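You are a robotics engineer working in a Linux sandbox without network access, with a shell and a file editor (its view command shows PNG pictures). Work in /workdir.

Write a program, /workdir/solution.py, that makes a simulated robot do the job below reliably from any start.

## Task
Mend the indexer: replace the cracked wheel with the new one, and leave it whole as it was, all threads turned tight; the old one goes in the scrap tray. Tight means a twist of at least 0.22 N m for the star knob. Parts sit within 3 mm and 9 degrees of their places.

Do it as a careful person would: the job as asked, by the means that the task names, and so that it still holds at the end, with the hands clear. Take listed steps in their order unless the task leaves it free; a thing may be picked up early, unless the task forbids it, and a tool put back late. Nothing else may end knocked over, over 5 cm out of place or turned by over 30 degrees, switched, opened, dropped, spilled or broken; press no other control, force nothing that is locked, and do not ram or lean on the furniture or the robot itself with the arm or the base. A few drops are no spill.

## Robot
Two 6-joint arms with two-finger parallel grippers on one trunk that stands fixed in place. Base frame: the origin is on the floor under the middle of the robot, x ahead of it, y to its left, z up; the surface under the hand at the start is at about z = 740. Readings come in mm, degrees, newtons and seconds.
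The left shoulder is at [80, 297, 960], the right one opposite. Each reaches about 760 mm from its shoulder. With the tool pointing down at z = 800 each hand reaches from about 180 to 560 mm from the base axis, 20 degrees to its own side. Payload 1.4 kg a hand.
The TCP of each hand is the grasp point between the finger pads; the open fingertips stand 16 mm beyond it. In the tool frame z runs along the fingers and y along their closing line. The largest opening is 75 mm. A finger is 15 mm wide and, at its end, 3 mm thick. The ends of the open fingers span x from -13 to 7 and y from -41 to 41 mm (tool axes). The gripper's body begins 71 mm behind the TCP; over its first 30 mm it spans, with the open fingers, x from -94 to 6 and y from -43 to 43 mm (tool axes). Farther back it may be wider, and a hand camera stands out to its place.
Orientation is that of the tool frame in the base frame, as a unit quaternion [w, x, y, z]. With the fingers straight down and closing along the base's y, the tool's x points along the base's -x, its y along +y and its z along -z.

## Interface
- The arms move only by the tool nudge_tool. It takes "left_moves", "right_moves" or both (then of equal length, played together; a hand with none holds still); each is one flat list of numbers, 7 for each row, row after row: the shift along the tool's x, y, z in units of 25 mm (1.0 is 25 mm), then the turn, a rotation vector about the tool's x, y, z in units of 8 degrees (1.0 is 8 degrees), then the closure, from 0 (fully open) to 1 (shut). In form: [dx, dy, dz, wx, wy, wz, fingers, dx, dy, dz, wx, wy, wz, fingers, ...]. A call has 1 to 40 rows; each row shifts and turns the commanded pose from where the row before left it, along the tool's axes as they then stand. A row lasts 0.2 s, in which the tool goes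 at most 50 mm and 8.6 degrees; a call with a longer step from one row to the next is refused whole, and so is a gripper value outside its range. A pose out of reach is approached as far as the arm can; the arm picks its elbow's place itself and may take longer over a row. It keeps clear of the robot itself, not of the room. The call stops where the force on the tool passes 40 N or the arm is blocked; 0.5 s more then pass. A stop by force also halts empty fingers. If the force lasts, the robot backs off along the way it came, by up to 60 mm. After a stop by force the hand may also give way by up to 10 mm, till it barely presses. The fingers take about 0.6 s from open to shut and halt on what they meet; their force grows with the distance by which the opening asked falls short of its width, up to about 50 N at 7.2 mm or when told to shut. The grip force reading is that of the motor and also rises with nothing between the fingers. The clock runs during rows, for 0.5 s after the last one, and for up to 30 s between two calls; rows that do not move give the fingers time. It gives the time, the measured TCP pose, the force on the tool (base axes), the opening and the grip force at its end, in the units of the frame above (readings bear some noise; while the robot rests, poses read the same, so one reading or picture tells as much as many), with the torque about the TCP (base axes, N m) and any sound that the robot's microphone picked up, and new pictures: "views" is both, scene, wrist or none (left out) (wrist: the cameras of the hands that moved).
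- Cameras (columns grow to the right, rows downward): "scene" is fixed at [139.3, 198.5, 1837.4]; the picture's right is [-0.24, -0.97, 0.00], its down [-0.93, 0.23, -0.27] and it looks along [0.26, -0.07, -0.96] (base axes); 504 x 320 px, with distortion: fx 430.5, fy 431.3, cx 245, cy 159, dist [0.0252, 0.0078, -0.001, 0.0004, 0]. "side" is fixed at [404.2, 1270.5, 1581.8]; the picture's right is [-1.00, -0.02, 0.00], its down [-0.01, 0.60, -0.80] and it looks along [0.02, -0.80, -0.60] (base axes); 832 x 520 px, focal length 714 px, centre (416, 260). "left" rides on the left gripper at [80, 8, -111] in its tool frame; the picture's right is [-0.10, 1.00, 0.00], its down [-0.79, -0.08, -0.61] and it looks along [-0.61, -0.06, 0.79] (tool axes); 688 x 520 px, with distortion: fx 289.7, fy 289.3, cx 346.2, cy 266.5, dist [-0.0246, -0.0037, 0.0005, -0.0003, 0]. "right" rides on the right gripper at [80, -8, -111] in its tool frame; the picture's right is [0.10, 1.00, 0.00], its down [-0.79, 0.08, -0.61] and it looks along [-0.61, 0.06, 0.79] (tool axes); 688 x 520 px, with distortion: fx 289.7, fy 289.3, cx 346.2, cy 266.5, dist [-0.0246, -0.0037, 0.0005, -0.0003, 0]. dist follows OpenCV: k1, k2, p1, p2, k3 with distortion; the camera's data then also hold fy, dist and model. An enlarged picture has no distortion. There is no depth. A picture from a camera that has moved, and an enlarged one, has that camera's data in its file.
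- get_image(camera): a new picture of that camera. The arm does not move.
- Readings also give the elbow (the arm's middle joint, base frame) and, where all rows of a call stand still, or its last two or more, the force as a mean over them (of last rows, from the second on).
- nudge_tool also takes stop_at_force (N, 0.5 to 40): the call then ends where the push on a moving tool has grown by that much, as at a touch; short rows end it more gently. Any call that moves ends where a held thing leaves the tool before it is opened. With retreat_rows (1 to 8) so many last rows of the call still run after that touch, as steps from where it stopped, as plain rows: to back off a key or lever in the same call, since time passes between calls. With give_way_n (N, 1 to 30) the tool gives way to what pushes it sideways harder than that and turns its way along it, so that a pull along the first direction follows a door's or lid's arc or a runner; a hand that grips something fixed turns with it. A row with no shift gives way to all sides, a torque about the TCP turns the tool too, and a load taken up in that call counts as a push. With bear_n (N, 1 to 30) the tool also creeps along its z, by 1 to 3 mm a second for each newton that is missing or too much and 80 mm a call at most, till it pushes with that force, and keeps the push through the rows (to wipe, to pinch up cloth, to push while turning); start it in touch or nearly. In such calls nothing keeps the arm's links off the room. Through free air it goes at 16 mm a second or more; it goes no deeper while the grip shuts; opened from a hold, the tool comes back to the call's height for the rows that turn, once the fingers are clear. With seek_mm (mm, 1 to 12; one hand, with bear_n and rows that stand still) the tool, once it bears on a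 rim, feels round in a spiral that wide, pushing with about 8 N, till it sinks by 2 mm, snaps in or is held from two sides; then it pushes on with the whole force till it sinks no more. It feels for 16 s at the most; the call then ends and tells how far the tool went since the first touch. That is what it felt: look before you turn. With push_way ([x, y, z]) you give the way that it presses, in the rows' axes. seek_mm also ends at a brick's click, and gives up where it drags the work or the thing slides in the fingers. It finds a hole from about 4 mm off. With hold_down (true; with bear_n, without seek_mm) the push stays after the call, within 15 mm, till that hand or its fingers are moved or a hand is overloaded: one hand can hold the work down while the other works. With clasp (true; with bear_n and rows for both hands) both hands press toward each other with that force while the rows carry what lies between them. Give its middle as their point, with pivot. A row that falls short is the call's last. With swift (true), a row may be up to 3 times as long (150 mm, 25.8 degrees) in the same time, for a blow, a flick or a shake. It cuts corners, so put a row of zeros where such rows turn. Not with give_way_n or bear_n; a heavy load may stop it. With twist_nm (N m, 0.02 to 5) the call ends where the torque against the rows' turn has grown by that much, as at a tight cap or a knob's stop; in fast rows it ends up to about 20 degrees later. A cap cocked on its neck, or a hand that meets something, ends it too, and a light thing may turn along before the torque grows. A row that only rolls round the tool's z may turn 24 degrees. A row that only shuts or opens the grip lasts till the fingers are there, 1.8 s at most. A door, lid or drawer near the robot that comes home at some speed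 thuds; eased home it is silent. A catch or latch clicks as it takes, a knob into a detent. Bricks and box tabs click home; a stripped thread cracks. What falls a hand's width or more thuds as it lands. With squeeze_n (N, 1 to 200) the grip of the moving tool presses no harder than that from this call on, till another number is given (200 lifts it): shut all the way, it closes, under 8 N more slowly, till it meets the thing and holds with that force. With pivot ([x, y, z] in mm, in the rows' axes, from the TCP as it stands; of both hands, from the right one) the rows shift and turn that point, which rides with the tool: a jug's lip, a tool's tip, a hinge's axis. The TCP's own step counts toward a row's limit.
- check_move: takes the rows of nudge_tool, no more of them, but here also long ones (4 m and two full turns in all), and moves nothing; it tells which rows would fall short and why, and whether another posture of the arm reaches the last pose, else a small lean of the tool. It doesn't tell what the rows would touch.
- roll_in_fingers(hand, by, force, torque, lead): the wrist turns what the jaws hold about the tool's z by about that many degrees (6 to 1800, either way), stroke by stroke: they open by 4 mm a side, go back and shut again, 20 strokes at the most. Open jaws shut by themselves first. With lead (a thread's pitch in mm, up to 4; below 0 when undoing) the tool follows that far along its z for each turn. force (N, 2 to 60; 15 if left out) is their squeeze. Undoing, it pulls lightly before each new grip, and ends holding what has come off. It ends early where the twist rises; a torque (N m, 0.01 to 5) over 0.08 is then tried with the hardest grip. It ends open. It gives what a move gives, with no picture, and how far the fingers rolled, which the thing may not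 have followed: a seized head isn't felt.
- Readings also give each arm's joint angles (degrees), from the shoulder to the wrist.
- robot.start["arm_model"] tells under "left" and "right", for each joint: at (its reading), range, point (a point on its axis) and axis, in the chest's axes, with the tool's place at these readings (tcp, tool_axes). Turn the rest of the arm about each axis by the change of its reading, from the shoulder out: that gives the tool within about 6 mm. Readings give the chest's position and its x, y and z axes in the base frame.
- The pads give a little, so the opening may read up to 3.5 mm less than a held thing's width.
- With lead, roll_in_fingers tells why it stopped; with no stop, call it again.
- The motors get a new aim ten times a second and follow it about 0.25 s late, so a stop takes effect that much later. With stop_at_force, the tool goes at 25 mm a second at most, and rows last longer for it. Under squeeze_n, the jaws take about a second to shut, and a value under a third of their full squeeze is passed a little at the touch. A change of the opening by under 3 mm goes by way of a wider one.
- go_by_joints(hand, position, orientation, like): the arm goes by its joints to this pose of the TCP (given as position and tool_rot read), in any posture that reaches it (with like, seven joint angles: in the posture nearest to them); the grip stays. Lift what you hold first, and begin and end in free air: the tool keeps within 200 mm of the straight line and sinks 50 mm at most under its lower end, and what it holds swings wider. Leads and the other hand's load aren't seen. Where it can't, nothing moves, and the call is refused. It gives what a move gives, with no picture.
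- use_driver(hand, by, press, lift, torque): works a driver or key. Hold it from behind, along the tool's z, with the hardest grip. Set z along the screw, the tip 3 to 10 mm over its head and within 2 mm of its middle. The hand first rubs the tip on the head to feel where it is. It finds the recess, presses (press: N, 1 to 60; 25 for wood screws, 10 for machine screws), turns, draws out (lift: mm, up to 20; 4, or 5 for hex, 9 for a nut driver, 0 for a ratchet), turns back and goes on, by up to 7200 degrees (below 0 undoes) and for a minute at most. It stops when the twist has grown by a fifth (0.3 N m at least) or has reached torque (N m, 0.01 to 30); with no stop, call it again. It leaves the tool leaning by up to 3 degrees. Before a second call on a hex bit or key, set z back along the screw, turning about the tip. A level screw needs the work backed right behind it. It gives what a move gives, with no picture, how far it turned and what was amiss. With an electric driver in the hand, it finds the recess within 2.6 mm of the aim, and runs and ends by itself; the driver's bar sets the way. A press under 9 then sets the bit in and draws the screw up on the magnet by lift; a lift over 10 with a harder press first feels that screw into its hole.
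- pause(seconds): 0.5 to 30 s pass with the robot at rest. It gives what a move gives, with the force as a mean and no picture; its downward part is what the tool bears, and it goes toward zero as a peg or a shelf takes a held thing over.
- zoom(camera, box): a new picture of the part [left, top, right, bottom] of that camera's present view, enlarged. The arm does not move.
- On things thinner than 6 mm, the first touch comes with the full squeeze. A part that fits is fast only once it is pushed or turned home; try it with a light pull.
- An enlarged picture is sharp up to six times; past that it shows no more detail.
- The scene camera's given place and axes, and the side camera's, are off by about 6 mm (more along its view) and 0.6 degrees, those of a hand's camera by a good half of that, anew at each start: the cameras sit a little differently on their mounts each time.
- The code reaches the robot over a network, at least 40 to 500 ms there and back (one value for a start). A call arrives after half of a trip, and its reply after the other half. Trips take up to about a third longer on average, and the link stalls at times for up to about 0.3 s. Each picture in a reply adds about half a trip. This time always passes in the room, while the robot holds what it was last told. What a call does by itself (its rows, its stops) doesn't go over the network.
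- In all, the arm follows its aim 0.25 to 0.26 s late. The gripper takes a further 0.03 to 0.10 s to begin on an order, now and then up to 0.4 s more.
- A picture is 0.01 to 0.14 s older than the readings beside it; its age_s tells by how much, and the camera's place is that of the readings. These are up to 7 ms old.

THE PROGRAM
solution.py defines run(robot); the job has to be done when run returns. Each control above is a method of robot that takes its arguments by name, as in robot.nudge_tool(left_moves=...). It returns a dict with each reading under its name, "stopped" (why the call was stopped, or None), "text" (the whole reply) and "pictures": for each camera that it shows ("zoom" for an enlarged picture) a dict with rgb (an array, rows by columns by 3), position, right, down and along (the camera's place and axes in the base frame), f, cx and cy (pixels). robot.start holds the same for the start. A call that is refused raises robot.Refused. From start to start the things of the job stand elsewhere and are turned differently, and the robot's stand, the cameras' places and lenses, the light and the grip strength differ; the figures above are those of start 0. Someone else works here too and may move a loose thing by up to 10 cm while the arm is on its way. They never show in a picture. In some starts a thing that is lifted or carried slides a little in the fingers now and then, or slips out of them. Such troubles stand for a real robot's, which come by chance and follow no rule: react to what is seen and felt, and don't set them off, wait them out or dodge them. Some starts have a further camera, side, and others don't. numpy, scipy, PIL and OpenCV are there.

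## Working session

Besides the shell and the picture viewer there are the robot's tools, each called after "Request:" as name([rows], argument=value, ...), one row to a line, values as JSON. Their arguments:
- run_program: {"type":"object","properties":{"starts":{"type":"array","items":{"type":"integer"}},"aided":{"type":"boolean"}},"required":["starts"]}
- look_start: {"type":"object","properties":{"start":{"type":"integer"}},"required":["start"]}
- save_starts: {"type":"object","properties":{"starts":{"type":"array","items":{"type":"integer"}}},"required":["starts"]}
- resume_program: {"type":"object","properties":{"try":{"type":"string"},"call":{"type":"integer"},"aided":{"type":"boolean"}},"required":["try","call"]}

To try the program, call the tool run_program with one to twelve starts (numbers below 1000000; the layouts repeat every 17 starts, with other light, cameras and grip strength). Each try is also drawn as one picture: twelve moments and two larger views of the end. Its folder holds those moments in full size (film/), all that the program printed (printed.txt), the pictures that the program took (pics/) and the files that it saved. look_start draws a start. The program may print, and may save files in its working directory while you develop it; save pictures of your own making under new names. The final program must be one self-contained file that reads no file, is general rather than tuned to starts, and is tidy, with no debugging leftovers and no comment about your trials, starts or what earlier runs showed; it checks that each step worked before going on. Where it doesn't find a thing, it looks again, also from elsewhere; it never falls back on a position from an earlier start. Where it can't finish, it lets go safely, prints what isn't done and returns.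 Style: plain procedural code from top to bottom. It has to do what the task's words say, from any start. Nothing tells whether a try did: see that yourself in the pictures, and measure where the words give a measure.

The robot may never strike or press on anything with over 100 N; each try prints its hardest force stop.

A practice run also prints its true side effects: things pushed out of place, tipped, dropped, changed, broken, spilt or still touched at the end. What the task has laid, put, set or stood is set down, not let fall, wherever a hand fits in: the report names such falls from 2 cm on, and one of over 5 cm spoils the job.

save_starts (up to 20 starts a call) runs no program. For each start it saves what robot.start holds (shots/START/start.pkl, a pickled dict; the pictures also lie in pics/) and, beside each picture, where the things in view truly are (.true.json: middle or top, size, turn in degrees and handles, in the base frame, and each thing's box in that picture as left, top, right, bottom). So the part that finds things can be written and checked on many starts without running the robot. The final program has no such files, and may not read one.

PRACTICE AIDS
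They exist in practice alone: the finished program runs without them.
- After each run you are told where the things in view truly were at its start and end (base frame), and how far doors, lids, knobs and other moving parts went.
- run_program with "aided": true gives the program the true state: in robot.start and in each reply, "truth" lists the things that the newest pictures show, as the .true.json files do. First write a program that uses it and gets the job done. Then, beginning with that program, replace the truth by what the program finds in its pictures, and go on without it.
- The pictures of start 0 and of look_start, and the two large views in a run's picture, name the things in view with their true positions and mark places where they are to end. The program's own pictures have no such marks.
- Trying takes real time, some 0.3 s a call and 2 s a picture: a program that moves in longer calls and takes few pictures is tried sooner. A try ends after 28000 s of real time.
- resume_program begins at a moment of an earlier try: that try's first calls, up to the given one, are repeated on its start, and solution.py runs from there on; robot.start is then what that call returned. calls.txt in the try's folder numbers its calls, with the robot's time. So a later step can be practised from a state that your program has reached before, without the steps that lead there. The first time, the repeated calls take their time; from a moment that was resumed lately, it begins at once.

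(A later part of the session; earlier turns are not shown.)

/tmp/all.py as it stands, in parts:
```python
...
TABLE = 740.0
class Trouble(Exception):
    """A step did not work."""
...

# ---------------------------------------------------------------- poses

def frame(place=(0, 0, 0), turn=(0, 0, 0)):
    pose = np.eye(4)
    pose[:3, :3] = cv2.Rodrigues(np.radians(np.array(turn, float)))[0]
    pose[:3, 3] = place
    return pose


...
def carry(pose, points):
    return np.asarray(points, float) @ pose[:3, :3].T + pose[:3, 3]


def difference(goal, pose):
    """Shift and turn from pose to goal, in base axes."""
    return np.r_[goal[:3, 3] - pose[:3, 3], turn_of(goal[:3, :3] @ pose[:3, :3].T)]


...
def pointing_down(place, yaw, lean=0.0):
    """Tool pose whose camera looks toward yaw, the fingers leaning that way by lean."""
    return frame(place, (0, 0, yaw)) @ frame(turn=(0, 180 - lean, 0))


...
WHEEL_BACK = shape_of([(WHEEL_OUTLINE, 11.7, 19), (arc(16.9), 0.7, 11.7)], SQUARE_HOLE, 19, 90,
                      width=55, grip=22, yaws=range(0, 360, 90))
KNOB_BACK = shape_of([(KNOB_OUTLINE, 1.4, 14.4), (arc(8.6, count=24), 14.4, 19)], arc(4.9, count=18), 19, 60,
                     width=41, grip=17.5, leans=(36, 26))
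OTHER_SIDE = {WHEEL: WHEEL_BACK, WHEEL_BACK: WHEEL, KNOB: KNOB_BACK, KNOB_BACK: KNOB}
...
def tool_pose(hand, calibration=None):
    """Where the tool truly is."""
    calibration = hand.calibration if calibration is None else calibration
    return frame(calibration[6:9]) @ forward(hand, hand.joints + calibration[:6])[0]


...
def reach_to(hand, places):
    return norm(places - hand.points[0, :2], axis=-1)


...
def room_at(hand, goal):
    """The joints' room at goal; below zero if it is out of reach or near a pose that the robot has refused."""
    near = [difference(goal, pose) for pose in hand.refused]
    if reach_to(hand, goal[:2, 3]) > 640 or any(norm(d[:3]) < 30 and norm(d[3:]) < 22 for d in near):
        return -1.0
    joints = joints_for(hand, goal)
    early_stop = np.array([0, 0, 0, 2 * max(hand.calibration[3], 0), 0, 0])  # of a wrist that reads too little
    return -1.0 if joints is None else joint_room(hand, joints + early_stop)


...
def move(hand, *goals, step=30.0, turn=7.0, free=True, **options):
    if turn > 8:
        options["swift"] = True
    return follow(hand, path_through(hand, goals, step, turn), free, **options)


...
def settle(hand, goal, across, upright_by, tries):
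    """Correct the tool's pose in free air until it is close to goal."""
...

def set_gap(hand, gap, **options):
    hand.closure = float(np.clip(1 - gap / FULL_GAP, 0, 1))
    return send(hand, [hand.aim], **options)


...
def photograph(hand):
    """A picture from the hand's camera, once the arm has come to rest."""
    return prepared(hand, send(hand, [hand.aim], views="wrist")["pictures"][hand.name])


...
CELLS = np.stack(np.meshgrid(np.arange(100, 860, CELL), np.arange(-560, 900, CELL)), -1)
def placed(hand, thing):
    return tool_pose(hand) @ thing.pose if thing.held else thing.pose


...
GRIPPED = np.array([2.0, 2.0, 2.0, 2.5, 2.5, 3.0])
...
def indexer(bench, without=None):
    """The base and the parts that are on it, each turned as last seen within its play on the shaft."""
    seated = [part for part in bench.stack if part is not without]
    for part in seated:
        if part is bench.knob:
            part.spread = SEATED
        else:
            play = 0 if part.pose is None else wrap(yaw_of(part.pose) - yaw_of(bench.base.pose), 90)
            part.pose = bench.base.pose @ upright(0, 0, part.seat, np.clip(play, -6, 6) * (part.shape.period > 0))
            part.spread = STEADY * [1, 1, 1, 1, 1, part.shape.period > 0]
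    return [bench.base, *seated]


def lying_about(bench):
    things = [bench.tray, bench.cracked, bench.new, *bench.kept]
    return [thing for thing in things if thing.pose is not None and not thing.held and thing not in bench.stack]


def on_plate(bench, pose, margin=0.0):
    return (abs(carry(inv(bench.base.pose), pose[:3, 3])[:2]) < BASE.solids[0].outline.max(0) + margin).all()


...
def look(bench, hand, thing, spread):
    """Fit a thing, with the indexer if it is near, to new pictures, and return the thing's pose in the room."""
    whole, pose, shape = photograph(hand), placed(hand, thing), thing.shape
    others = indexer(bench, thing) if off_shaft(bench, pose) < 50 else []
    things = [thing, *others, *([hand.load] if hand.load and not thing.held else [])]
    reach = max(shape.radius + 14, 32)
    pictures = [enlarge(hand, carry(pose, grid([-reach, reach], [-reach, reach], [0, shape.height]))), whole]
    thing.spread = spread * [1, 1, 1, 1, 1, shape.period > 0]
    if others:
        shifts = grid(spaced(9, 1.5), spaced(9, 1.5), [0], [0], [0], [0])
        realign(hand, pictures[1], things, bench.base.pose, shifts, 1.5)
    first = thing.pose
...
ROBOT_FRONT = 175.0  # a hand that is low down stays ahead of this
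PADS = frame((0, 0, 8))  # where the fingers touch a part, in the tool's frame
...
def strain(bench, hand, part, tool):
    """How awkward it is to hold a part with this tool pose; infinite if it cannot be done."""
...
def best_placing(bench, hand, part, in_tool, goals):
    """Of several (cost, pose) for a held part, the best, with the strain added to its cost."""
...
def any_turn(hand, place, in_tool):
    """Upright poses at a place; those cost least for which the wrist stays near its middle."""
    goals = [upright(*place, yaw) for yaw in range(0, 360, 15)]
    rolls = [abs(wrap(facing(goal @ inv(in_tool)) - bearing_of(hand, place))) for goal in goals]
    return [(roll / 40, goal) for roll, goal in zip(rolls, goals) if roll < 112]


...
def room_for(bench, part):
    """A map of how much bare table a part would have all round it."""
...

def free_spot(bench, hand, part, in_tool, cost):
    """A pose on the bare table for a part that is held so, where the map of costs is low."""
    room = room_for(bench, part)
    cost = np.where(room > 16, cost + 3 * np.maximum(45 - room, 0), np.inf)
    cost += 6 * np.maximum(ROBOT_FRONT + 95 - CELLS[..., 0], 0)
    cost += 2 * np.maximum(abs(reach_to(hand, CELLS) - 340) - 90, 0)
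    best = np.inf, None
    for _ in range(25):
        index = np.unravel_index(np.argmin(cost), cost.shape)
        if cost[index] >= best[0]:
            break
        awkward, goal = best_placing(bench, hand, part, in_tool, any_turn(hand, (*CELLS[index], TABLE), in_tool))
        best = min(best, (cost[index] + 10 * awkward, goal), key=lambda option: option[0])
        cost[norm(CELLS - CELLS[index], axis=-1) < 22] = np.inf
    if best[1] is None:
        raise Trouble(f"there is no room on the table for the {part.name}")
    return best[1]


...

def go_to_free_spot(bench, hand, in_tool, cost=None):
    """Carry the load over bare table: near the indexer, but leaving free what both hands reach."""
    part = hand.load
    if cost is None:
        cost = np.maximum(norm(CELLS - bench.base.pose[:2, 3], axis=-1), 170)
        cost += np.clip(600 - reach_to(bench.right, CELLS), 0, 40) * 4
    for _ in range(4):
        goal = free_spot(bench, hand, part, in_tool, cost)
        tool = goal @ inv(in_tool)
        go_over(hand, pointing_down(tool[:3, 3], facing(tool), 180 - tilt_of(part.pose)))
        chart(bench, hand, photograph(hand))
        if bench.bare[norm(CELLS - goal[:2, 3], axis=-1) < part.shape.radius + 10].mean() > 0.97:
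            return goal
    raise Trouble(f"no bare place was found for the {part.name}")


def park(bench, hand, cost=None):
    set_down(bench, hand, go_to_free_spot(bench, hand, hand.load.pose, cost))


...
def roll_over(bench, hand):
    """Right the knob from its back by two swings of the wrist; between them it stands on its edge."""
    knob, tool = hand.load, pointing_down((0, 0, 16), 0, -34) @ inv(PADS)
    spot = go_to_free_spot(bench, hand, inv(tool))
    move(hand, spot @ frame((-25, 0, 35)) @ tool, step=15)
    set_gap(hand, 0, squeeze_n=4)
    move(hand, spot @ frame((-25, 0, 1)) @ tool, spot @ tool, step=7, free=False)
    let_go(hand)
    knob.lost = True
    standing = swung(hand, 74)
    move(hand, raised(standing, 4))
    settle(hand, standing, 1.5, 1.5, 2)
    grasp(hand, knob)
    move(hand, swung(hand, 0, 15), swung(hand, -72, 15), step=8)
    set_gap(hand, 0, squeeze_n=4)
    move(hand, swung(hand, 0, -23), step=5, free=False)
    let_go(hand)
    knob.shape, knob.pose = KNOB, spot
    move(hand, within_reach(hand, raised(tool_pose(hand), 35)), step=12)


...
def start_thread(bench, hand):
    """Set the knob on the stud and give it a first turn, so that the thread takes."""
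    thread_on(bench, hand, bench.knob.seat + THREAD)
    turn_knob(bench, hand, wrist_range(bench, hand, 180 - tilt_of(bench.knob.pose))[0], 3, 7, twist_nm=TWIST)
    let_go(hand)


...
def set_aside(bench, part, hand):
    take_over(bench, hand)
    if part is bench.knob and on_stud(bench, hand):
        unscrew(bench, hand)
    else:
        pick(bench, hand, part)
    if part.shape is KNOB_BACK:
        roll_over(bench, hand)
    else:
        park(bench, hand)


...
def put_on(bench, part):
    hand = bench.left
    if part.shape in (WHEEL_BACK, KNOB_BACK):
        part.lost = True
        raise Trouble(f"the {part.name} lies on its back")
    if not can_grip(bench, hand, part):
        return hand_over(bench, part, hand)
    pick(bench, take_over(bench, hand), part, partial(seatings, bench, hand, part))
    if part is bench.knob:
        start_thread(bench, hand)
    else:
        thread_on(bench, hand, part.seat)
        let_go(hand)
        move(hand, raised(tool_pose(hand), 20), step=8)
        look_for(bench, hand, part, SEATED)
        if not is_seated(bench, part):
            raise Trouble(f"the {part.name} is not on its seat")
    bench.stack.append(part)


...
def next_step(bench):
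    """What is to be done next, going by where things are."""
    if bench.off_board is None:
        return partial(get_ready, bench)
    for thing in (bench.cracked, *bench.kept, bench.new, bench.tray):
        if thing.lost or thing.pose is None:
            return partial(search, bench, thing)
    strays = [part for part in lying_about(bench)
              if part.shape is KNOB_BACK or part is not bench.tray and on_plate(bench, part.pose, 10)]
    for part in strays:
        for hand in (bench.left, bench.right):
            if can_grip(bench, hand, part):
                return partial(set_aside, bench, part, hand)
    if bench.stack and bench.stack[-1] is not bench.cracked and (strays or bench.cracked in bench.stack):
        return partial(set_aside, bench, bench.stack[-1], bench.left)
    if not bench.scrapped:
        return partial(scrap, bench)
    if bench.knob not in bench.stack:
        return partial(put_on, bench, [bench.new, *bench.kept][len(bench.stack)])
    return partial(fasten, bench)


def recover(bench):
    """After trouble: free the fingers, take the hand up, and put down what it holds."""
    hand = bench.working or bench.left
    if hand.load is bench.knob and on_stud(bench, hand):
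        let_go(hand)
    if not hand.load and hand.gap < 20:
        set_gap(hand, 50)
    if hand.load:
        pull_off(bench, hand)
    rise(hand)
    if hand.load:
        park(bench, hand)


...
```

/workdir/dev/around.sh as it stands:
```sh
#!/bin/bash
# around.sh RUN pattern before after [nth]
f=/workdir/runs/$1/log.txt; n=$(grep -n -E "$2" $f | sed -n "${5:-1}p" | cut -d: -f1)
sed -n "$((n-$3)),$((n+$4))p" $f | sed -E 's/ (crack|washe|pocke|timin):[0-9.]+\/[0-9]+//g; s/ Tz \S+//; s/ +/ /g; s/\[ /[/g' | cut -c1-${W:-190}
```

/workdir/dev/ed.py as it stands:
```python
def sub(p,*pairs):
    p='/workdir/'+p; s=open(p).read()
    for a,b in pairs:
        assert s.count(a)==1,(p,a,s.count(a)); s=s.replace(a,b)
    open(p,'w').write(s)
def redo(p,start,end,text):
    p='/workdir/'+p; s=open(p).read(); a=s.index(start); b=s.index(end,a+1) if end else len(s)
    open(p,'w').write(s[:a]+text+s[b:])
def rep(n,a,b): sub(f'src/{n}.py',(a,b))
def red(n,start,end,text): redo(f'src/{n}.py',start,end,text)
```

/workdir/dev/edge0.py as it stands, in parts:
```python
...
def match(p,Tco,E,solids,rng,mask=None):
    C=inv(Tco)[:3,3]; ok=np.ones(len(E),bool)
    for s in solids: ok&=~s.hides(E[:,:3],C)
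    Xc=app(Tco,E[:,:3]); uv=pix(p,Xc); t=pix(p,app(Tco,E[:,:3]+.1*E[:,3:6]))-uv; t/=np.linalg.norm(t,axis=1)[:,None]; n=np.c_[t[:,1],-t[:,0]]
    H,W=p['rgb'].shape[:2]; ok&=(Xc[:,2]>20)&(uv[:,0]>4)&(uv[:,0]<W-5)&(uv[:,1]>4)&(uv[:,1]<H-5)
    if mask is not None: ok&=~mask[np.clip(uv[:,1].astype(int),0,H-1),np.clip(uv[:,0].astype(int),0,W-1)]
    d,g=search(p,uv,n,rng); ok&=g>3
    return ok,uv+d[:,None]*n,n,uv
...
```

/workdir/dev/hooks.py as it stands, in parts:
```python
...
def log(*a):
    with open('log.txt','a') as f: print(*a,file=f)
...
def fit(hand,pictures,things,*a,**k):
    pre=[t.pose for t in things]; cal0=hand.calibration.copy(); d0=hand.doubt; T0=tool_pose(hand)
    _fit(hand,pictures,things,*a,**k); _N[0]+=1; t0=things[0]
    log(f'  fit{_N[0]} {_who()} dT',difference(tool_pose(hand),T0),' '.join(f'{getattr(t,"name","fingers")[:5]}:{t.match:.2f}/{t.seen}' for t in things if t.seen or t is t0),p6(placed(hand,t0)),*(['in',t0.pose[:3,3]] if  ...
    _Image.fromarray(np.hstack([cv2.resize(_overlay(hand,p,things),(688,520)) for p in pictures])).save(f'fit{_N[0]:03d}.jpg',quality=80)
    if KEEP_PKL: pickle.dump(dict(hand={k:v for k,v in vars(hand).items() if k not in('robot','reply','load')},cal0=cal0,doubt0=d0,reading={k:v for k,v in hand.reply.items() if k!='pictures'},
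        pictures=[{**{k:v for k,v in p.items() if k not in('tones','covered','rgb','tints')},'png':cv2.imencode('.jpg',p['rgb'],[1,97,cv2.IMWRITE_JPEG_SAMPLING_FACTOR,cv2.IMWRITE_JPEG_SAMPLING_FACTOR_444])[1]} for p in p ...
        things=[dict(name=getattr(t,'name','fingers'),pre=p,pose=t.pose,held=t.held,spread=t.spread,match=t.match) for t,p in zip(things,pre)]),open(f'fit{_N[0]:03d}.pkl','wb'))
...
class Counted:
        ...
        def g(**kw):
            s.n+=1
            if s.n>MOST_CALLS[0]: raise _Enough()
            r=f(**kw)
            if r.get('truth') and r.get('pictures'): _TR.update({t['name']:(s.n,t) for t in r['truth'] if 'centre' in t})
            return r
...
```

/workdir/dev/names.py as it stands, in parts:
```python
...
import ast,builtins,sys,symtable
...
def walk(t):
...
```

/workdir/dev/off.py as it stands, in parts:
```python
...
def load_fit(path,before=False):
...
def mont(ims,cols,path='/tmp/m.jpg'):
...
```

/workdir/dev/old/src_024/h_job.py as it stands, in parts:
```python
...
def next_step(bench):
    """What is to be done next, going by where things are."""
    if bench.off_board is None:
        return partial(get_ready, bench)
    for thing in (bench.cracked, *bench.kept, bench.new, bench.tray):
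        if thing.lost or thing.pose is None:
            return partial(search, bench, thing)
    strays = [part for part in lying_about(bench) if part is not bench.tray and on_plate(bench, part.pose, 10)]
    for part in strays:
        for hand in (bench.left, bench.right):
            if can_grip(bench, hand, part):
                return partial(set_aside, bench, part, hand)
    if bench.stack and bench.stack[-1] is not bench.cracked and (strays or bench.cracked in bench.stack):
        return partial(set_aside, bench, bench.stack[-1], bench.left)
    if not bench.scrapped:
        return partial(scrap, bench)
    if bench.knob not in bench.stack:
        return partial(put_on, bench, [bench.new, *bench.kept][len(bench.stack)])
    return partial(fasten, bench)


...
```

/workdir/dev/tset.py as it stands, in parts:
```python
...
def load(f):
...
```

```bash
cd /workdir && python3 - <<'E'
exec(open('dev/off.py').read())
ims=[]
for k in (69,70,73):
    ims.append(np.array(Image.open(f'runs/029_start81/fit{k:03d}.jpg'))[:,:688])
hand,pics,ts=load_fit('runs/029_start81/fit070.pkl'); ims.append(pics[0]['rgb'])
mont(ims,2)
E
```

```text
(no output)
```

View /tmp/m.jpg

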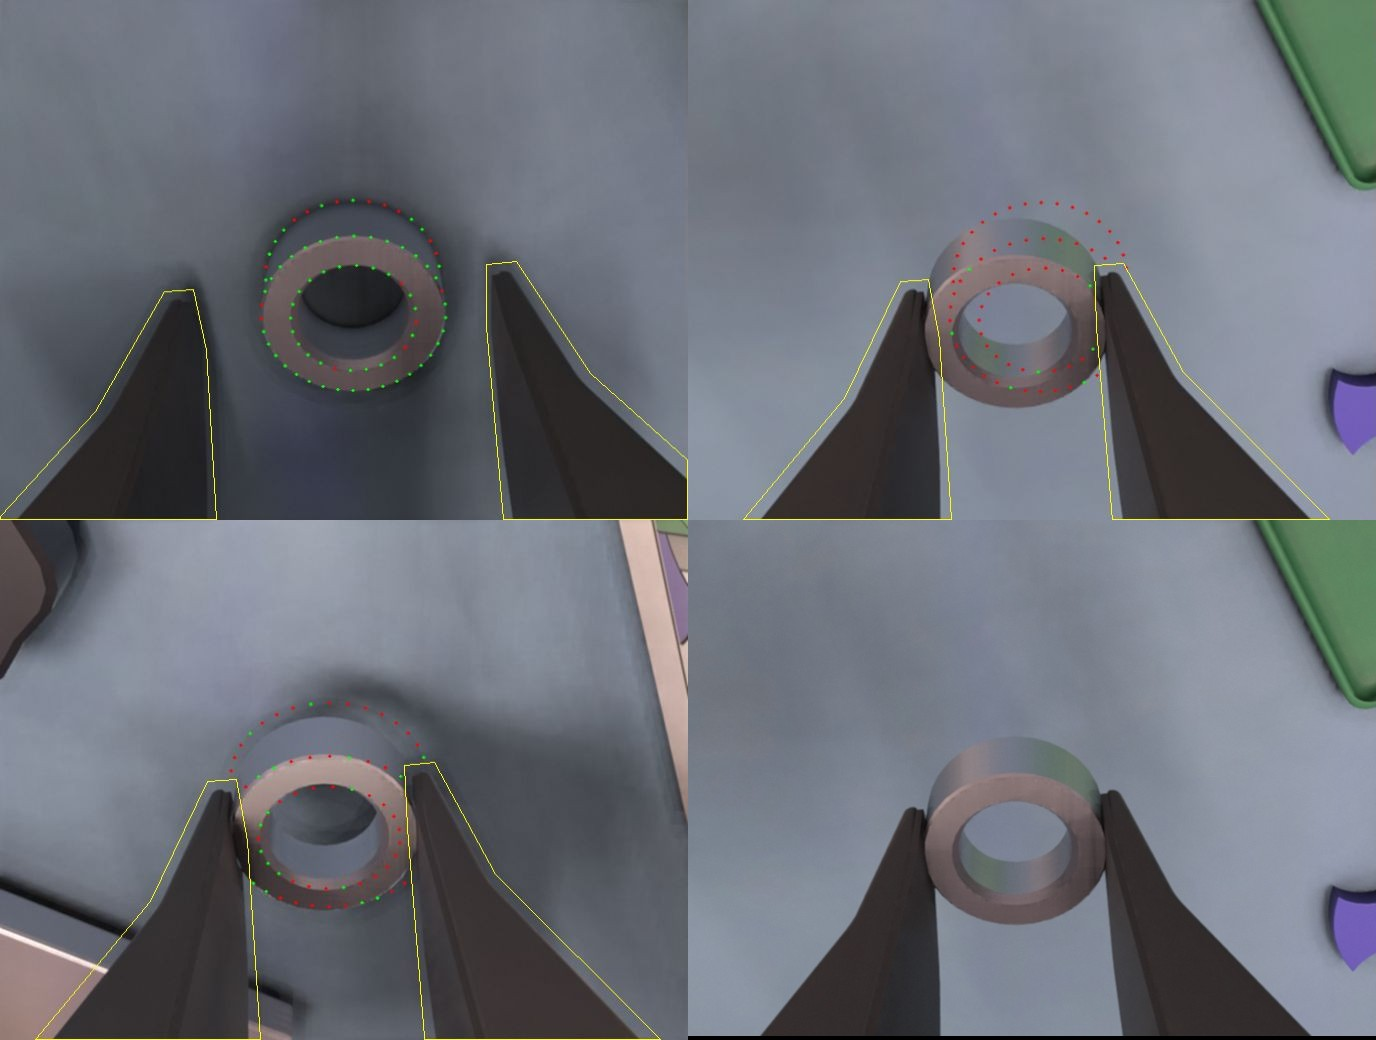

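```bash
cd /workdir && python3 - <<'E'
import re,glob,numpy as np,collections
D=collections.defaultdict(list)
for f in glob.glob('runs/02[4789]_*/log.txt'):
    L=open(f).readlines()
    for i,l in enumerate(L):
        m=re.match(r'\s+fit(\d+) look<(\S+) dT \[.*?\] (.{5}):([\d.]+)/(\d+).* in \[(.*?)\]',l)
        if m and not (i+1<len(L) and L[i+1].startswith('  fit')): D[m[3]].append([float(m[4]),int(m[5]),*map(float,m[6].split())])
np.set_printoptions(precision=2,suppress=True,linewidth=200)
for k,v in D.items():
    v=np.array(v); g=v[v[:,0]>0.7]
    print(k,len(v),'match pct1,5,25,50',np.percentile(v[:,0],[1,5,25,50]),'seen',np.percentile(v[:,1],[1,5,50]),'y',np.percentile(g[:,3],[1,10,50,90,99]),'z',np.percentile(g[:,4],[1,50,99]))
E
W=200 dev/around.sh 029_start76 'TROUBLE the fingers' 12 1
```

```text
star  183 match pct1,5,25,50 [0.53 0.66 0.87 0.89] seen [105.92 128.   165.  ] y [-0.4  -0.27 -0.14 -0.01  0.1 ] z [15.76 18.37 24.78]
washe 175 match pct1,5,25,50 [0.64 0.77 0.85 0.89] seen [73.74 85.   98.  ] y [-0.28 -0.24 -0.08  0.01  0.14] z [15.77 17.51 19.81]
timin 201 match pct1,5,25,50 [0.91 0.93 0.95 0.97] seen [156. 159. 168.] y [-0.32 -0.25 -0.1   0.02  0.11] z [15.58 17.05 21.08]
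pocke 199 match pct1,5,25,50 [0.9  0.91 0.93 0.94] seen [271.94 283.9  307.  ] y [-0.29 -0.25 -0.07  0.18  0.24] z [22.81 23.97 26.38]
space 229 match pct1,5,25,50 [0.61 0.78 0.85 0.88] seen [ 52.   73.4 105. ] y [-0.31 -0.21 -0.08  0.06  0.23] z [15.1  18.27 20.87]
crack 75 match pct1,5,25,50 [0.87 0.89 0.92 0.94] seen [288.48 292.   314.  ] y [-0.29 -0.18  0.01  0.19  0.28] z [21.52 23.93 27.37]
new w 234 match pct1,5,25,50 [0.88 0.89 0.93 0.95] seen [251.33 260.   309.  ] y [-0.41 -0.22 -0.1   0.09  0.17] z [22.69 24.09 25.53]
c317 t=658.9 l move<pick<put_on<worked [565.6 474.7 805.9] yaw 133 lean 0.2 F [-10.1, -3.4, 0.2] gap 51.6 
 fit92 look<look_for<pick<put_on dT [0.77 0.24 1.54 -0.34 -0.46 0.06] new w:0.90/360 [567.73 470.17 741.91 13.86 0.23] ERR [0.6 0.2 -1.6] 0.1 true tilt 0
 fit93 tumble<look<look_for<pick dT [0.03 -0.03 0.01 -0. -0. -0. ] finge:0.91/362 [567.66 470.26 741.77 13.84 0.9 ] 
 fit94 tumble<look<look_for<pick dT [0.05 -0.06 0. -0. -0. -0. ] finge:0.80/231 [567.62 470.34 730.23 13.84 0.74] 
c320 t=663.1 l move<settle<pick<put_on [564.5 469.1 784. ] yaw 134 lean 0.9 F [-1.5, -0.4, 2.5] gap 51.6 
c321 t=664.4 l move<settle<pick<put_on [566.4 470.2 786.2] yaw 134 lean 0.4 F [1.5, 1.1, -0.7] gap 51.6 
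c322 t=666.0 l move<pick<put_on<worked [567.7 470.6 773.1] yaw 134 lean 0.2 F [0.1, 1.8, 1.9] gap 51.6 
 fit95 look<look_for<pick<put_on dT [0.76 -0.67 0.36 -0.06 -0.08 -0.04] new w:0.91/350 [567.71 470.2 741.71 13.81 0.9 ] ERR [0.6 0.1 -1.8] 0.1 true tilt 0
c325 t=669.2 l move<settle<pick<put_on [566.2 469.1 766.9] yaw 134 lean 0.4 F [0.4, 0.5, -0.6] gap 51.6 
c326 t=670.5 l move<settle<pick<put_on [571. 472. 770.1] yaw 134 lean 0.9 F [-8.9, -3.7, 0.1] gap 51.6 
c327 t=671.8 l move<settle<pick<put_on [566.7 470.5 764.5] yaw 134 lean 0.2 F [5.5, 3.3, 4.7] gap 51.6 
c328 t=673.0 l move<settle<pick<put_on [573.6 473.8 775.3] yaw 134 lean 1.3 F [-4.0, -2.3, 0.6] gap 51.6 
TROUBLE the fingers do not come down beside the new wheel
c329 t=676.1 l move<rise<recover<worked [544. 464.5 908.2] yaw 134 lean 0.9 F [-1.6, -0.9, -2.9] gap 51.6 
```

```bash
cd /workdir && W=200 dev/around.sh 029_start76 'TROUBLE the spacer' 17 1; echo; W=200 dev/around.sh 029_start71 'TROUBLE the star knob sticks' 17 1
```

```text
 fit111 look<check_load<lift<pick dT [-0.01 0.01 -0. 0. 0. -0.01] space:0.94/113 [347.41 297.28 897.16 164.94 0.4 ] in [-1.8 -0.07 18.28] ERR [-0. 1.1 -0.8] 0.0 true tilt 1
c391 t=779.8 l travel<go_over<thread_on<put_on [482.3 105.7 917.8] yaw 60 lean 1.0 F [-8.3, 2.9, -2.4] gap 27.6 
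 fit112 look<check_load<line_up<thread_on dT [-0.45 0.48 0.19 0.21 0.04 0.14] space:0.91/109 index:0.86/249 new w:0.76/211 [481.98 107.83 899.87 135.05 0.81] in [-1.85 -0.01 18.39] ERR [0.2 0.1 0.9] 0
c394 t=784.2 l move<settle<line_up<thread_on [477.4 108.2 892.1] yaw 60 lean 0.2 F [8.1, -2.7, 0.7] gap 27.6 
c395 t=785.4 l move<settle<line_up<thread_on [481.5 108.7 893.2] yaw 60 lean 0.8 F [0.1, 0.5, -3.8] gap 27.6 
 fit113 look<check_load<line_up<thread_on dT [0.52 -0.36 -1.04 0.02 0.12 -0.08] space:0.93/112 index:0.82/230 new w:0.75/199 [481.12 109.32 874.17 135.12 1.01] in [-1.79 0.02 18.33] ERR [0.4 -0.5 1.2]
c398 t=789.2 l move<settle<line_up<thread_on [479.8 108.5 895.5] yaw 60 lean 1.7 F [5.1, -2.1, 0.1] gap 27.6 
c399 t=790.5 l move<settle<line_up<thread_on [481.3 106.7 897.3] yaw 60 lean 1.9 F [-5.9, 2.4, -1.9] gap 27.6 
 fit114 look<check_load<line_up<thread_on dT [0.29 -0.48 0.52 -0.02 -0.08 -0.01] space:0.94/115 index:0.82/216 new w:0.80/211 [484.71 110.1 879.62 134.86 0.32] in [-1.73 0.05 18.27] ERR [0.9 0.3 -0.4]
c402 t=794.2 l move<settle<line_up<thread_on [480.2 108.1 893.8] yaw 60 lean 1.5 F [7.7, -2.2, 1.1] gap 27.6 
c403 t=795.5 l move<settle<line_up<thread_on [483.8 106.6 897.8] yaw 60 lean 2.5 F [-0.6, 0.7, -3.9] gap 27.6 
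 fit115 look<check_load<line_up<thread_on dT [-0.34 -0.31 -0.63 0.04 0.12 -0.02] space:0.95/115 index:0.82/222 new w:0.78/207 [485.01 107.61 879.21 134.85 0.66] in [-1.71 0.07 18.24] ERR [0.1 -0.2 0.2
c406 t=799.3 l move<settle<line_up<thread_on [481.5 107.2 896.9] yaw 60 lean 1.6 F [1.5, -1.8, 0.3] gap 27.6 
c407 t=800.6 l move<settle<line_up<thread_on [478.4 108.1 892.5] yaw 60 lean 1.2 F [7.5, -2.4, 1.4] gap 27.6 
 fit116 look<check_load<line_up<thread_on dT [-0.54 -0.28 -0.32 -0. 0.09 0.01] space:0.93/113 index:0.88/248 new w:0.81/209 [479.35 109.19 874.1 134.84 0.83] in [-1.7 0.06 18.24] ERR [0.6 -0.6 0.1] 0.
c410 t=804.3 l move<settle<line_up<thread_on [478.8 108.5 894.1] yaw 60 lean 1.5 F [2.6, -0.9, -2.0] gap 27.6 
c411 t=805.6 l move<settle<line_up<thread_on [478.6 107. 893.9] yaw 60 lean 1.4 F [1.4, 0.0, -1.0] gap 27.6 
TROUBLE the spacer could not be lined up with the shaft
c412 t=807.3 l move<rise<recover<worked [480.4 106.9 914.9] yaw 60 lean 1.8 F [-0.3, 0.0, -3.4] gap 27.6 

c679 t=1374.6 l move<settle<line_up<thread_on [460.2 94.6 899. ] yaw 46 lean 0.3 F [0.3, -0.3, 1.1] gap 38.9 
c680 t=1375.9 l move<settle<line_up<thread_on [459.4 96.8 896.4] yaw 45 lean 0.0 F [2.0, -1.9, 1.7] gap 38.9 
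 fit331 look<check_load<line_up<thread_on dT [0.46 -0.43 -0.27 0.04 0.01 -0.06] star :0.90/164 index:0.90/139 new w:0.71/72 [457.86 96.01 878.15 29.94 0.14] in [-0.04 -0.17 17.96] ERR [-0.2 0.5 0.6] -
c683 t=1380.6 l move<settle<line_up<thread_on [458. 96.3 896.3] yaw 45 lean 0.4 F [-8.5, 2.5, -2.2] gap 38.9 
c684 t=1381.9 l move<settle<line_up<thread_on [458.3 95.5 896.5] yaw 45 lean 0.4 F [-3.0, 1.2, -0.3] gap 38.9 
 fit332 look<check_load<line_up<thread_on dT [0.42 0.14 -0.16 0.02 -0.01 -0. ] star :0.91/166 index:0.85/132 new w:0.73/74 [458.84 95.6 878.32 29.92 0.2 ] in [-0.05 -0.15 17.99] ERR [-0.2 0.1 -0.2] -0
c687 t=1386.9 l move<slide_down<thread_on<start_thread [460.4 95.2 890.5] yaw 45 lean 0.6 F [5.8, -1.0, 8.3] gap 38.9 
 fit333 look<check_load<slide_down<thread_on dT [-0.39 -0. -0. 0.03 0.09 -0.02] star :0.87/160 index:0.70/107 new w:0.76/79 [460.34 94.98 872.5 30.03 0.78] in [-0.02 -0.14 17.94] ERR [0.2 0.6 -1. ] -0
c690 t=1397.1 l move<feel_round<slide_down<thread_on [459.9 95.3 890.5] yaw 45 lean 0.5 F [-7.5, 2.4, -0.9] gap 38.9 
c691 t=1399.2 l move<slide_down<thread_on<start_thread [460.4 94.3 889.6] yaw 45 lean 0.7 F [1.6, -0.7, 8.8] gap 38.9 
 fit334 look<check_load<slide_down<thread_on dT [0.2 0.12 0.67 -0.02 -0.02 0.03] star :0.89/162 index:0.78/120 new w:0.76/78 [460.92 94.2 872.38 29.85 0.85] in [0. -0.16 17.94] ERR [-0.2 0.9 -1.1] -0.
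c694 t=1410.5 l move<feel_round<slide_down<thread_on [460.2 95.5 891.1] yaw 45 lean 0.8 F [-7.6, 2.6, 0.8] gap 38.9 
c695 t=1412.8 l move<slide_down<thread_on<start_thread [460.1 93.5 890.1] yaw 45 lean 1.4 F [1.1, 0.3, 9.6] gap 38.9 
 fit335 look<check_load<slide_down<thread_on dT [0.53 0.64 0.73 -0.03 -0.05 0.08] star :0.91/167 index:0.88/136 new w:0.76/78 [461. 93.7 872.87 30.11 1.51] in [-0.02 -0.14 17.94] ERR [-0.2 0.5 -0.6] -
c698 t=1424.7 l move<feel_round<slide_down<thread_on [460.9 93.8 892.2] yaw 45 lean 1.1 F [-5.4, 1.7, -1.2] gap 38.9 
c699 t=1427.2 l move<slide_down<thread_on<start_thread [460.6 92.4 890.5] yaw 45 lean 1.6 F [-2.4, 1.8, 9.9] gap 38.9 
 fit336 look<check_load<slide_down<thread_on dT [-0.03 -0.17 0.29 -0.06 0.01 -0. ] star :0.91/167 index:0.86/134 new w:0.76/79 [461.08 91.86 872.8 30.03 1.68] in [-0.08 -0.15 17.98] ERR [-0.1 0.6 -0.7
TROUBLE the star knob sticks on the shaft
c702 t=1433.5 l move<pull_off<recover<worked [462.7 91.2 900.6] yaw 45 lean 2.3 F [0.0, 0.5, -0.5] gap 38.9 
```

```bash
cd /workdir && python3 - <<'E'
import re,glob,numpy as np,pickle
np.set_printoptions(precision=2,suppress=True,linewidth=200)
for d in sorted(glob.glob('runs/029_*')):
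    fs=sorted(glob.glob(d+'/fit*.pkl')); F=[]
    for f in fs[::6]:
        h=pickle.load(open(f,'rb'))['hand']
        if h['name']=='left': F.append(h['friction'])
    L=open(d+'/log.txt').read()
    print(d[-2:],np.mean(F,0),np.std(F,0),'settles',L.count('move<settle'),'picks',L.count('grasp<pick'))
E
grep -n -E '^ *(32[4-8])[ :]' runs/029_start76/calls.txt | cut -c1-400; head -c 600 runs/029_start76/calls.txt
```

```text
70 [0.41 0.88 0.91 0.65 0.55 0.75] [0.07 0.09 0.06 0.05 0.14 0.05] settles 47 picks 12
71 [0.26 1.11 0.83 0.68 0.7  0.75] [0.06 0.23 0.15 0.06 0.16 0.08] settles 95 picks 16
72 [0.3  1.41 0.97 0.62 0.79 0.85] [0.09 0.38 0.11 0.07 0.11 0.1 ] settles 76 picks 18
73 [0.35 1.23 0.87 0.62 0.61 0.78] [0.05 0.2  0.1  0.07 0.17 0.09] settles 64 picks 13
74 [0.28 1.13 0.86 0.55 0.47 0.71] [0.05 0.13 0.1  0.09 0.13 0.09] settles 57 picks 12
75 [0.23 1.17 0.84 0.66 0.68 0.75] [0.04 0.11 0.09 0.08 0.11 0.12] settles 58 picks 11
76 [0.24 1.3  0.84 0.68 0.63 0.81] [0.04 0.13 0.12 0.06 0.11 0.13] settles 99 picks 14
77 [0.3  1.11 0.7  0.53 0.52 0.67] [0. 0. 0. 0. 0. 0.] settles 0 picks 0
78 [0.26 1.09 0.91 0.68 0.72 0.72] [0.04 0.16 0.09 0.05 0.1  0.09] settles 71 picks 14
79 [0.27 1.22 0.92 0.66 0.62 0.7 ] [0.06 0.11 0.13 0.07 0.13 0.12] settles 79 picks 14
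80 [0.32 0.93 0.99 0.64 0.71 0.65] [0.04 0.14 0.11 0.06 0.13 0.14] settles 83 picks 16
81 [0.29 1.2  0.78 0.55 0.56 0.83] [0.05 0.1  0.13 0.1  0.08 0.1 ] settles 33 picks 7
324:324 667.6 s zoom
325:325 669.2 s nudge_tool
326:326 670.5 s nudge_tool
327:327 671.8 s nudge_tool
328:328 673.0 s nudge_tool
1 3.5 s nudge_tool
2 5.8 s nudge_tool
3 6.2 s zoom
4 7.7 s nudge_tool
5 12.9 s nudge_tool
6 14.0 s nudge_tool
7 20.8 s nudge_tool
8 21.9 s nudge_tool
9 28.4 s nudge_tool
10 29.5 s nudge_tool
11 37.2 s nudge_tool
12 38.3 s nudge_tool
13 42.7 s nudge_tool
14 43.7 s nudge_tool
15 48.8 s nudge_tool
16 49.8 s nudge_tool
17 54.3 s nudge_tool
18 55.4 s nudge_tool
19 59.9 s nudge_tool
20 60.9 s nudge_tool
21 68.7 s nudge_tool
22 69.8 s nudge_tool
23 71.5 s nudge_tool
24 79.7 s nudge_tool
25 80.8 s nudge_tool
26 81.8 s nudge_tool
27 82.3 s zoom
28 85.3 s nudge_tool
29 87.1 s nudge_tool
30 88.2 s nudge_
```

```bash
cd /workdir && W=170 dev/around.sh 029_start76 'KNOB after' 0 22 | grep -v sightings | cut -c1-170; for s in 72 78; do echo; W=150 dev/around.sh 029_start$s 'TROUBLE the fingers missed' 11 0; done
```

```text
KNOB after roll ([342.0, 292.0, 750.0], 180)
STATE 18 call 614
===== search star knob cpu 152
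 fit163 look<sight<find<<genexpr> dT [0.24 -0.18 2.07 -0.05 -0.08 -0.07] star :0.98/176 [338.62 289.64 739.96 58.26 0.01] ERR [-1.9 0.6 -0.5] -1.5 true tilt 180
 fit164 tumble<look<sight<find dT [0.01 -0.15 -0.01 -0.02 -0. -0.01] finge:1.00/192 [338.57 290.31 740.24 58.5 2.84] 
 fit165 tumble<look<sight<find dT [0.04 -0.03 0.01 -0. -0.01 -0.01] finge:0.93/211 [338.5 289.77 742.93 58.64 0.8 ] 
STATE 19 call 617
===== put_on star knob cpu 157
c618 t=1169.8 l move<rise<go_over<pick [267.3 295.5 915.9] yaw 14 lean 32.2 F [4.4, 0.2, -1.0] gap 59.1 
c619 t=1172.0 l travel<go_over<pick<put_on [337.4 291.6 916.1] yaw 14 lean 0.3 F [5.0, 1.2, 0.6] gap 59.1 
c620 t=1173.1 l set_gap<pick<put_on<worked [338.1 291.6 915.8] yaw 14 lean 0.1 F [4.8, 1.3, 1.0] gap 59.1 
c621 t=1175.6 l move<pick<put_on<worked [336.2 289.4 797.3] yaw 13 lean 0.6 F [0.9, 0.4, 1.6] gap 59.1 
 fit166 look<look_for<pick<put_on dT [0.37 0.19 -0.59 0.07 -0.07 -0.06] star :0.60/130 [337.89 289.78 741.53 61.16 2.83] ERR [-2.6 0.3 1. ] 1.4 true tilt 180
 fit167 look<look_for<pick<put_on dT [0.14 0.14 -0.41 0.09 -0.01 -0.07] star :0.58/126 [337.65 289.98 741.4 61.38 2.82] ERR [-2.8 0.5 0.9] 1.6 true tilt 180
 fit168 tumble<look<look_for<pick dT [-0.05 0.02 0.14 -0. -0.01 0.03] finge:0.73/163 [338.66 289.31 734.91 58.97 5.59] 
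 fit169 tumble<look<look_for<pick dT [-0.12 0.02 0.14 -0. -0.01 0.03] finge:0.78/193 [339.03 289.33 737.73 58.8 5.49] 
 fit170 tumble<look<look_for<pick dT [-0.87 0.37 0.14 0.05 0.12 0.04] finge:0.73/160 [337.58 289.85 735.03 59.06 6.11] 

c481 t=706.3 l travel<go_over<go_to_free_spot<roll_over [436.9 382.8 915.5] yaw 75 lean 35.3 F [-5.9, 0.6, -2.4] gap 38.9 
c483 t=710.9 l move<roll_over<roll_over<flip [434.7 362.3 798.6] yaw 74 lean 32.7 F [-6.2, -3.7, 1.0] gap 38.9 
c484 t=712.2 l set_gap<roll_over<roll_over<flip [434.7 361.6 799.5] yaw 74 lean 33.1 F [-4.2, -3.1, 1.4] gap 39.1 
c485 t=715.2 l move<roll_over<roll_over<flip [438.7 382.4 767.4] yaw 75 lean 34.3 F [-6.9, -5.2, 3.0] gap 39.1 
c486 t=716.0 l let_go<roll_over<roll_over<flip [439. 382.2 767.9] yaw 75 lean 34.3 F [0.9, 1.1, -0.6] gap 39.1 
c487 t=716.9 l set_gap<let_go<roll_over<roll_over [439.4 382.1 767.7] yaw 75 lean 34.3 F [2.4, 1.1, 0.5] gap 59.3 
c488 t=720.4 l move<roll_over<roll_over<flip [436.7 376.4 798.3] yaw 74 lean 33.2 F [-1.6, 15.0, 26.6] gap 59.3 
c489 t=721.9 l move<settle<roll_over<roll_over [438.3 378.1 801.4] yaw 73 lean 33.9 F [-0.8, 3.8, 6.4] gap 59.3 stopped in row 5 (left hand): the forc
c490 t=723.6 l move<settle<roll_over<roll_over [435.8 376.2 794. ] yaw 73 lean 33.8 F [-3.9, 16.7, 32.0] gap 59.3 stops so far: 1, the hardest at 46 N
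c491 t=726.2 l set_gap<grasp<roll_over<roll_over [435.6 376.1 793.8] yaw 73 lean 33.8 F [-3.5, 15.5, 33.5] gap 0.0 stops so far: 1, the hardest at 46 
c492 t=727.4 l set_gap<grasp<roll_over<roll_over [435.3 376. 793.7] yaw 73 lean 33.8 F [-2.6, 14.9, 33.6] gap 58.4 stops so far: 1, the hardest at 46 
TROUBLE the fingers missed the star knob

 fit126 look<check_load<lift<pick dT [0. -0. -0. -0. -0. 0.] star :0.89/174 [407.55 319.02 894.89 -165.59 1.33] in [8.45 -0.01 18.31] ERR [-0.6 -0. -1
c528 t=799.9 l travel<go_over<go_to_free_spot<roll_over [342.9 339.3 914.2] yaw 15 lean 35.5 F [4.0, 1.4, 0.0] gap 39.6 
c530 t=804.5 l move<roll_over<roll_over<flip [326.8 336.9 797.9] yaw 15 lean 32.3 F [-7.0, -2.5, 1.9] gap 39.6 
c531 t=805.7 l set_gap<roll_over<roll_over<flip [327.3 336.6 798.9] yaw 15 lean 32.5 F [-6.0, -1.0, 1.6] gap 40.2 
c532 t=808.8 l move<roll_over<roll_over<flip [342.8 340.2 767. ] yaw 15 lean 34.4 F [-6.9, -1.6, 2.1] gap 40.2 
c533 t=809.5 l let_go<roll_over<roll_over<flip [343.1 339.3 767.3] yaw 15 lean 34.4 F [4.5, 0.3, 0.4] gap 40.2 
c534 t=810.9 l set_gap<let_go<roll_over<roll_over [343.1 338.9 767.3] yaw 15 lean 34.4 F [-0.7, 0.8, 0.6] gap 59.0 
c535 t=814.4 l move<roll_over<roll_over<flip [323.1 335.8 767. ] yaw 15 lean 36.8 F [1.3, 1.4, 1.5] gap 59.0 
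c536 t=815.5 l move<settle<roll_over<roll_over [333.9 337.6 767.5] yaw 15 lean 40.0 F [0.0, -0.3, 3.6] gap 59.0 
c537 t=818.1 l set_gap<grasp<roll_over<roll_over [335.1 337.8 767.8] yaw 15 lean 40.4 F [-0.4, -0.1, 2.9] gap 0.0 
c538 t=819.3 l set_gap<grasp<roll_over<roll_over [335.1 337.8 767.7] yaw 15 lean 40.4 F [0.2, -0.9, 1.9] gap 59.0 
TROUBLE the fingers missed the star knob
```

```bash
cd /workdir && grep -l -i 'slipped' runs/*/printed.txt | grep -v -E 'runs/02[1-6]_' | xargs grep -h -i -H 'slipped' | cut -c6-110; ls -d runs/01[5-9]* runs/020* runs/02[789]* | wc -l; echo; for d in runs/02[1-6]_*; do a=$(grep -c 'TROUBLE.*slipped' $d/log.txt); b=$(grep -c '^DROP' $d/log.txt); [ $a != $b ] && echo $d $a $b; done 2>/dev/null
```

```text
016_start0/printed.txt:Trouble: the star knob slipped out of the left hand
017_start34/printed.txt:    raise Trouble(f"the {disown(hand).name} slipped out of the {hand.name} hand")
017_start34/printed.txt:<run_path>.Trouble: the star knob slipped out of the left hand
017_start42/printed.txt:    raise Trouble(f"the {disown(hand).name} slipped out of the {hand.name} hand")
017_start42/printed.txt:<run_path>.Trouble: the star knob slipped out of the left hand
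019_start44/printed.txt:Trouble: the washer slipped out of the left hand
019_start45/printed.txt:Trouble: the pocket wheel slipped out of the left hand
028_start73/printed.txt:Trouble: the new wheel slipped out of the left hand
029_start75/printed.txt:Trouble: the washer slipped out of the left hand
029_start78/printed.txt:Trouble: the cracked wheel slipped out of the left hand
43

runs/021_start2
runs/022_start51
runs/022_start52
runs/022_start54
runs/022_start57
runs/022_start58
runs/022_start59
runs/022_start60
runs/022_start61
runs/022_start63
runs/022_start65
runs/022_start66
runs/022_start67
runs/024_start52 8 6
runs/024_start59 7 6
```

```bash
cd /workdir && for s in 70 71 75 80; do W=330 dev/around.sh 029_start$s 'TROUBLE the left hand falls' 2 0 | head -2; echo; done; grep -n 'settle(' src/*.py | cut -c1-140
```

```text
c512 t=962.1 l let_go<roll_over<roll_over<set_aside [304.9 346.7 772.8] yaw 15 lean 36.7 F [-2.0, -0.4, 0.1] gap 39.1 
c513 t=963.4 l set_gap<let_go<roll_over<roll_over [304.9 346.7 772.8] yaw 15 lean 36.7 F [-1.8, -0.2, 0.4] gap 59.3 

c548 t=1077.4 l travel<go_over<pick<set_aside [307.3 268.5 917.1] yaw 22 lean 35.7 F [3.5, 0.5, 2.3] gap 59.0 
c549 t=1078.5 l set_gap<pick<set_aside<worked [308.1 268.8 917.1] yaw 22 lean 35.8 F [3.5, -0.4, 2.5] gap 59.0 

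c462 t=730.8 l travel<go_over<pick<flip [313.9 334.7 915.6] yaw -15 lean 35.6 F [3.3, 0.0, 1.4] gap 50.0 
c463 t=731.9 l set_gap<pick<flip<worked [315.3 335.2 916. ] yaw -16 lean 36.1 F [3.0, 0.0, 1.7] gap 59.0 

c525 t=821.7 l let_go<roll_over<roll_over<flip [301.7 309.3 768.4] yaw -0 lean 34.9 F [0.0, -0.7, -0.1] gap 39.2 
c526 t=822.7 l set_gap<let_go<roll_over<roll_over [301.7 309. 768.5] yaw -0 lean 34.9 F [-0.9, -0.7, -0.2] gap 59.3 

src/c_arm.py:216:def settle(hand, goal, across, upright_by, tries):
src/g_handle.py:179:    settle(hand, grip_pose(part, *grip, 20), 2.5, 4.0, 4)
src/g_handle.py:182:    settle(hand, grip_pose(part, *grip), 1.2, 1.0, 4)
src/g_handle.py:267:    settle(hand, standing, 1.5, 1.5, 2)
src/g_handle.py:283:        settle(hand, goal @ inv(hand.load.pose), 0.8, 2.0, 2)
src/h_job.py:54:        settle(hand, on_knob(bench, knob_height(bench, hand) + 22, yaw, lean), 2.5, 4.0, 3)
src/h_job.py:62:    settle(hand, on_knob(bench, height, yaw, lean), 2.0, 2.0, 2)
```

```bash
cd /workdir && cp -r src dev/old/src_029 && python3 - <<'E'
import sys; sys.path.insert(0,'dev')
from ed import *
rep('c_arm','''    if reach_to(hand, goal[:2, 3]) > 640 or any(norm(d[:3]) < 30 and norm(d[3:]) < 22 for d in near):
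        return -1.0
''','''    folded = reach_to(hand, carry(goal, (0, 0, -180))[:2]) < 145
    if folded or reach_to(hand, goal[:2, 3]) > 640 or any(norm(d[:3]) < 30 and norm(d[3:]) < 22 for d in near):
        return -1.0
''')
red('c_arm','def settle(','def set_gap(','''def settle(hand, goal, across, upright_by):
    """Correct the tool's pose in free air until it is close to goal, asking for less as the tries go by."""
    for ease in (1, 1, 1.2, 1.5, 2, 2.5, 3):
        miss = difference(goal, tool_pose(hand)) / ease
        if norm(miss[:2]) < across and abs(miss[2]) < upright_by and norm(miss[3:]) < 0.4 * (1 + across):
            return
        move(hand, goal, step=8)


''')
rep('g_handle',"20), 2.5, 4.0, 4)","20), 2.5, 4.0)")
rep('g_handle',"*grip), 1.2, 1.0, 4)","*grip), 1.2, 1.0)")
rep('g_handle',"standing, 1.5, 1.5, 2)","standing, 1.5, 1.5)")
rep('g_handle',"pose), 0.8, 2.0, 2)","pose), slack, 2.0)")
rep('h_job',"lean), 2.5, 4.0, 3)","lean), 2.5, 4.0)")
rep('h_job',"lean), 2.0, 2.0, 2)","lean), 2.0, 2.0)")
rep('f_bench','''    whole, pose, shape = photograph(hand), placed(hand, thing), thing.shape
''','''    if thing.held:  # the fingers keep it midway between them
        thing.pose = frame((0, -carry(thing.pose, (0, 0, thing.shape.height / 2))[1], 0)) @ thing.pose
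    whole, pose, shape = photograph(hand), placed(hand, thing), thing.shape
''')
red('g_handle','def free_spot(','# ------','''def free_spot(bench, hand, part, in_tool, cost, also):
    """A pose on the bare table for a part that is held so, and also so, where the map of costs is low."""
    room = room_for(bench, part)
    cost = np.where(room > 16, cost + 3 * np.maximum(45 - room, 0), np.inf)
    cost += 6 * np.maximum(ROBOT_FRONT + 95 - CELLS[..., 0], 0)
    cost += 2 * np.maximum(abs(reach_to(hand, CELLS) - 340) - 90, 0)
    best = np.inf, None
    for _ in range(25):
        index = np.unravel_index(np.argmin(cost), cost.shape)
        if cost[index] >= best[0]:
            break
        goals = [(roll + sum(strain(bench, hand, part, goal @ inv(other)) for other in also), goal)
                 for roll, goal in any_turn(hand, (*CELLS[index], TABLE), in_tool)]
        awkward, goal = best_placing(bench, hand, part, in_tool, goals)
        best = min(best, (cost[index] + 10 * awkward, goal), key=lambda option: option[0])
        cost[norm(CELLS - CELLS[index], axis=-1) < 22] = np.inf
    if best[1] is None:
        raise Trouble(f"there is no room on the table for the {part.name}")
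    return best[1]


''')
rep('g_handle',"def go_to_free_spot(bench, hand, in_tool, cost=None):","def go_to_free_spot(bench, hand, in_tool, cost=None, also=()):")
rep('g_handle',"free_spot(bench, hand, part, in_tool, cost)\n","free_spot(bench, hand, part, in_tool, cost, also)\n")
rep('g_handle','''    knob, tool = hand.load, pointing_down((0, 0, 16), 0, -34) @ inv(PADS)
    spot = go_to_free_spot(bench, hand, inv(tool))
''','''    knob = hand.load
    tool, again = (pointing_down((0, 0, 16), 0, lean) @ inv(PADS) for lean in (-34, 40))
    spot = go_to_free_spot(bench, hand, inv(tool), also=[inv(again)])
''')
rep('b_shapes',"leans=(36, 26))","leans=(36, 26, 12, 0))")
rep('h_job','''    if part.shape is KNOB_BACK:
        roll_over(bench, hand)
    else:
        park(bench, hand)
''','''    park(bench, hand)
''')
rep('h_job','''    if part.shape in (WHEEL_BACK, KNOB_BACK):
        part.lost = True
        raise Trouble(f"the {part.name} lies on its back")
''','')
rep('h_job','''    if part is bench.knob:
        start_thread(bench, hand)
''','''    if part.shape is WHEEL_BACK:
        raise Trouble(f"the {part.name} is upside down")
    if part.shape is KNOB_BACK:
        return roll_over(bench, hand)
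    if part is bench.knob:
        start_thread(bench, hand)
''')
rep('h_job','''    strays = [part for part in lying_about(bench)
              if part.shape is KNOB_BACK or part is not bench.tray and on_plate(bench, part.pose, 10)]
''','''    strays = [part for part in lying_about(bench) if part is not bench.tray and on_plate(bench, part.pose, 10)]
''')
rep('h_job','''    if hand.load:
        park(bench, hand)
''','''    if hand.load:
        look(bench, hand, hand.load, GRIPPED)
        park(bench, hand)
''')
E
cat src/[a-z]_*.py > /tmp/all.py; python3 dev/names.py /tmp/all.py | grep -v 'unused local'; cat dev/st.py | head -30
```

```text
unused {'run'}
long [] lines 1700
# offline: load a saved state
import sys,glob,pickle,types
exec(open('/workdir/dev/off.py').read())
class Fake:
    Refused=type('Refused',(Exception,),{})
def conv(o,seen):
    if id(o) in seen: return seen[id(o)]
    if isinstance(o,types.SimpleNamespace):
        r=Record(); seen[id(o)]=r; vars(r).update({k:conv(v,seen) for k,v in vars(o).items()}); return r
    if isinstance(o,list): return [conv(v,seen) for v in o]
    return o
def state(path):
    class U(pickle.Unpickler):
        def persistent_load(s,i): return Fake if i=='robot' else globals()[i]
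        def find_class(s,m,n): return Record if n=='Record' else super().find_class(m,n)
    b=conv(U(open(path,'rb')).load()[3],{})
    for k,v in dict(working=b.left,scrapped=False,tight=False).items(): vars(b).setdefault(k,v)
    for h in (b.left,b.right): vars(h).setdefault('refused',[])
    return b
```

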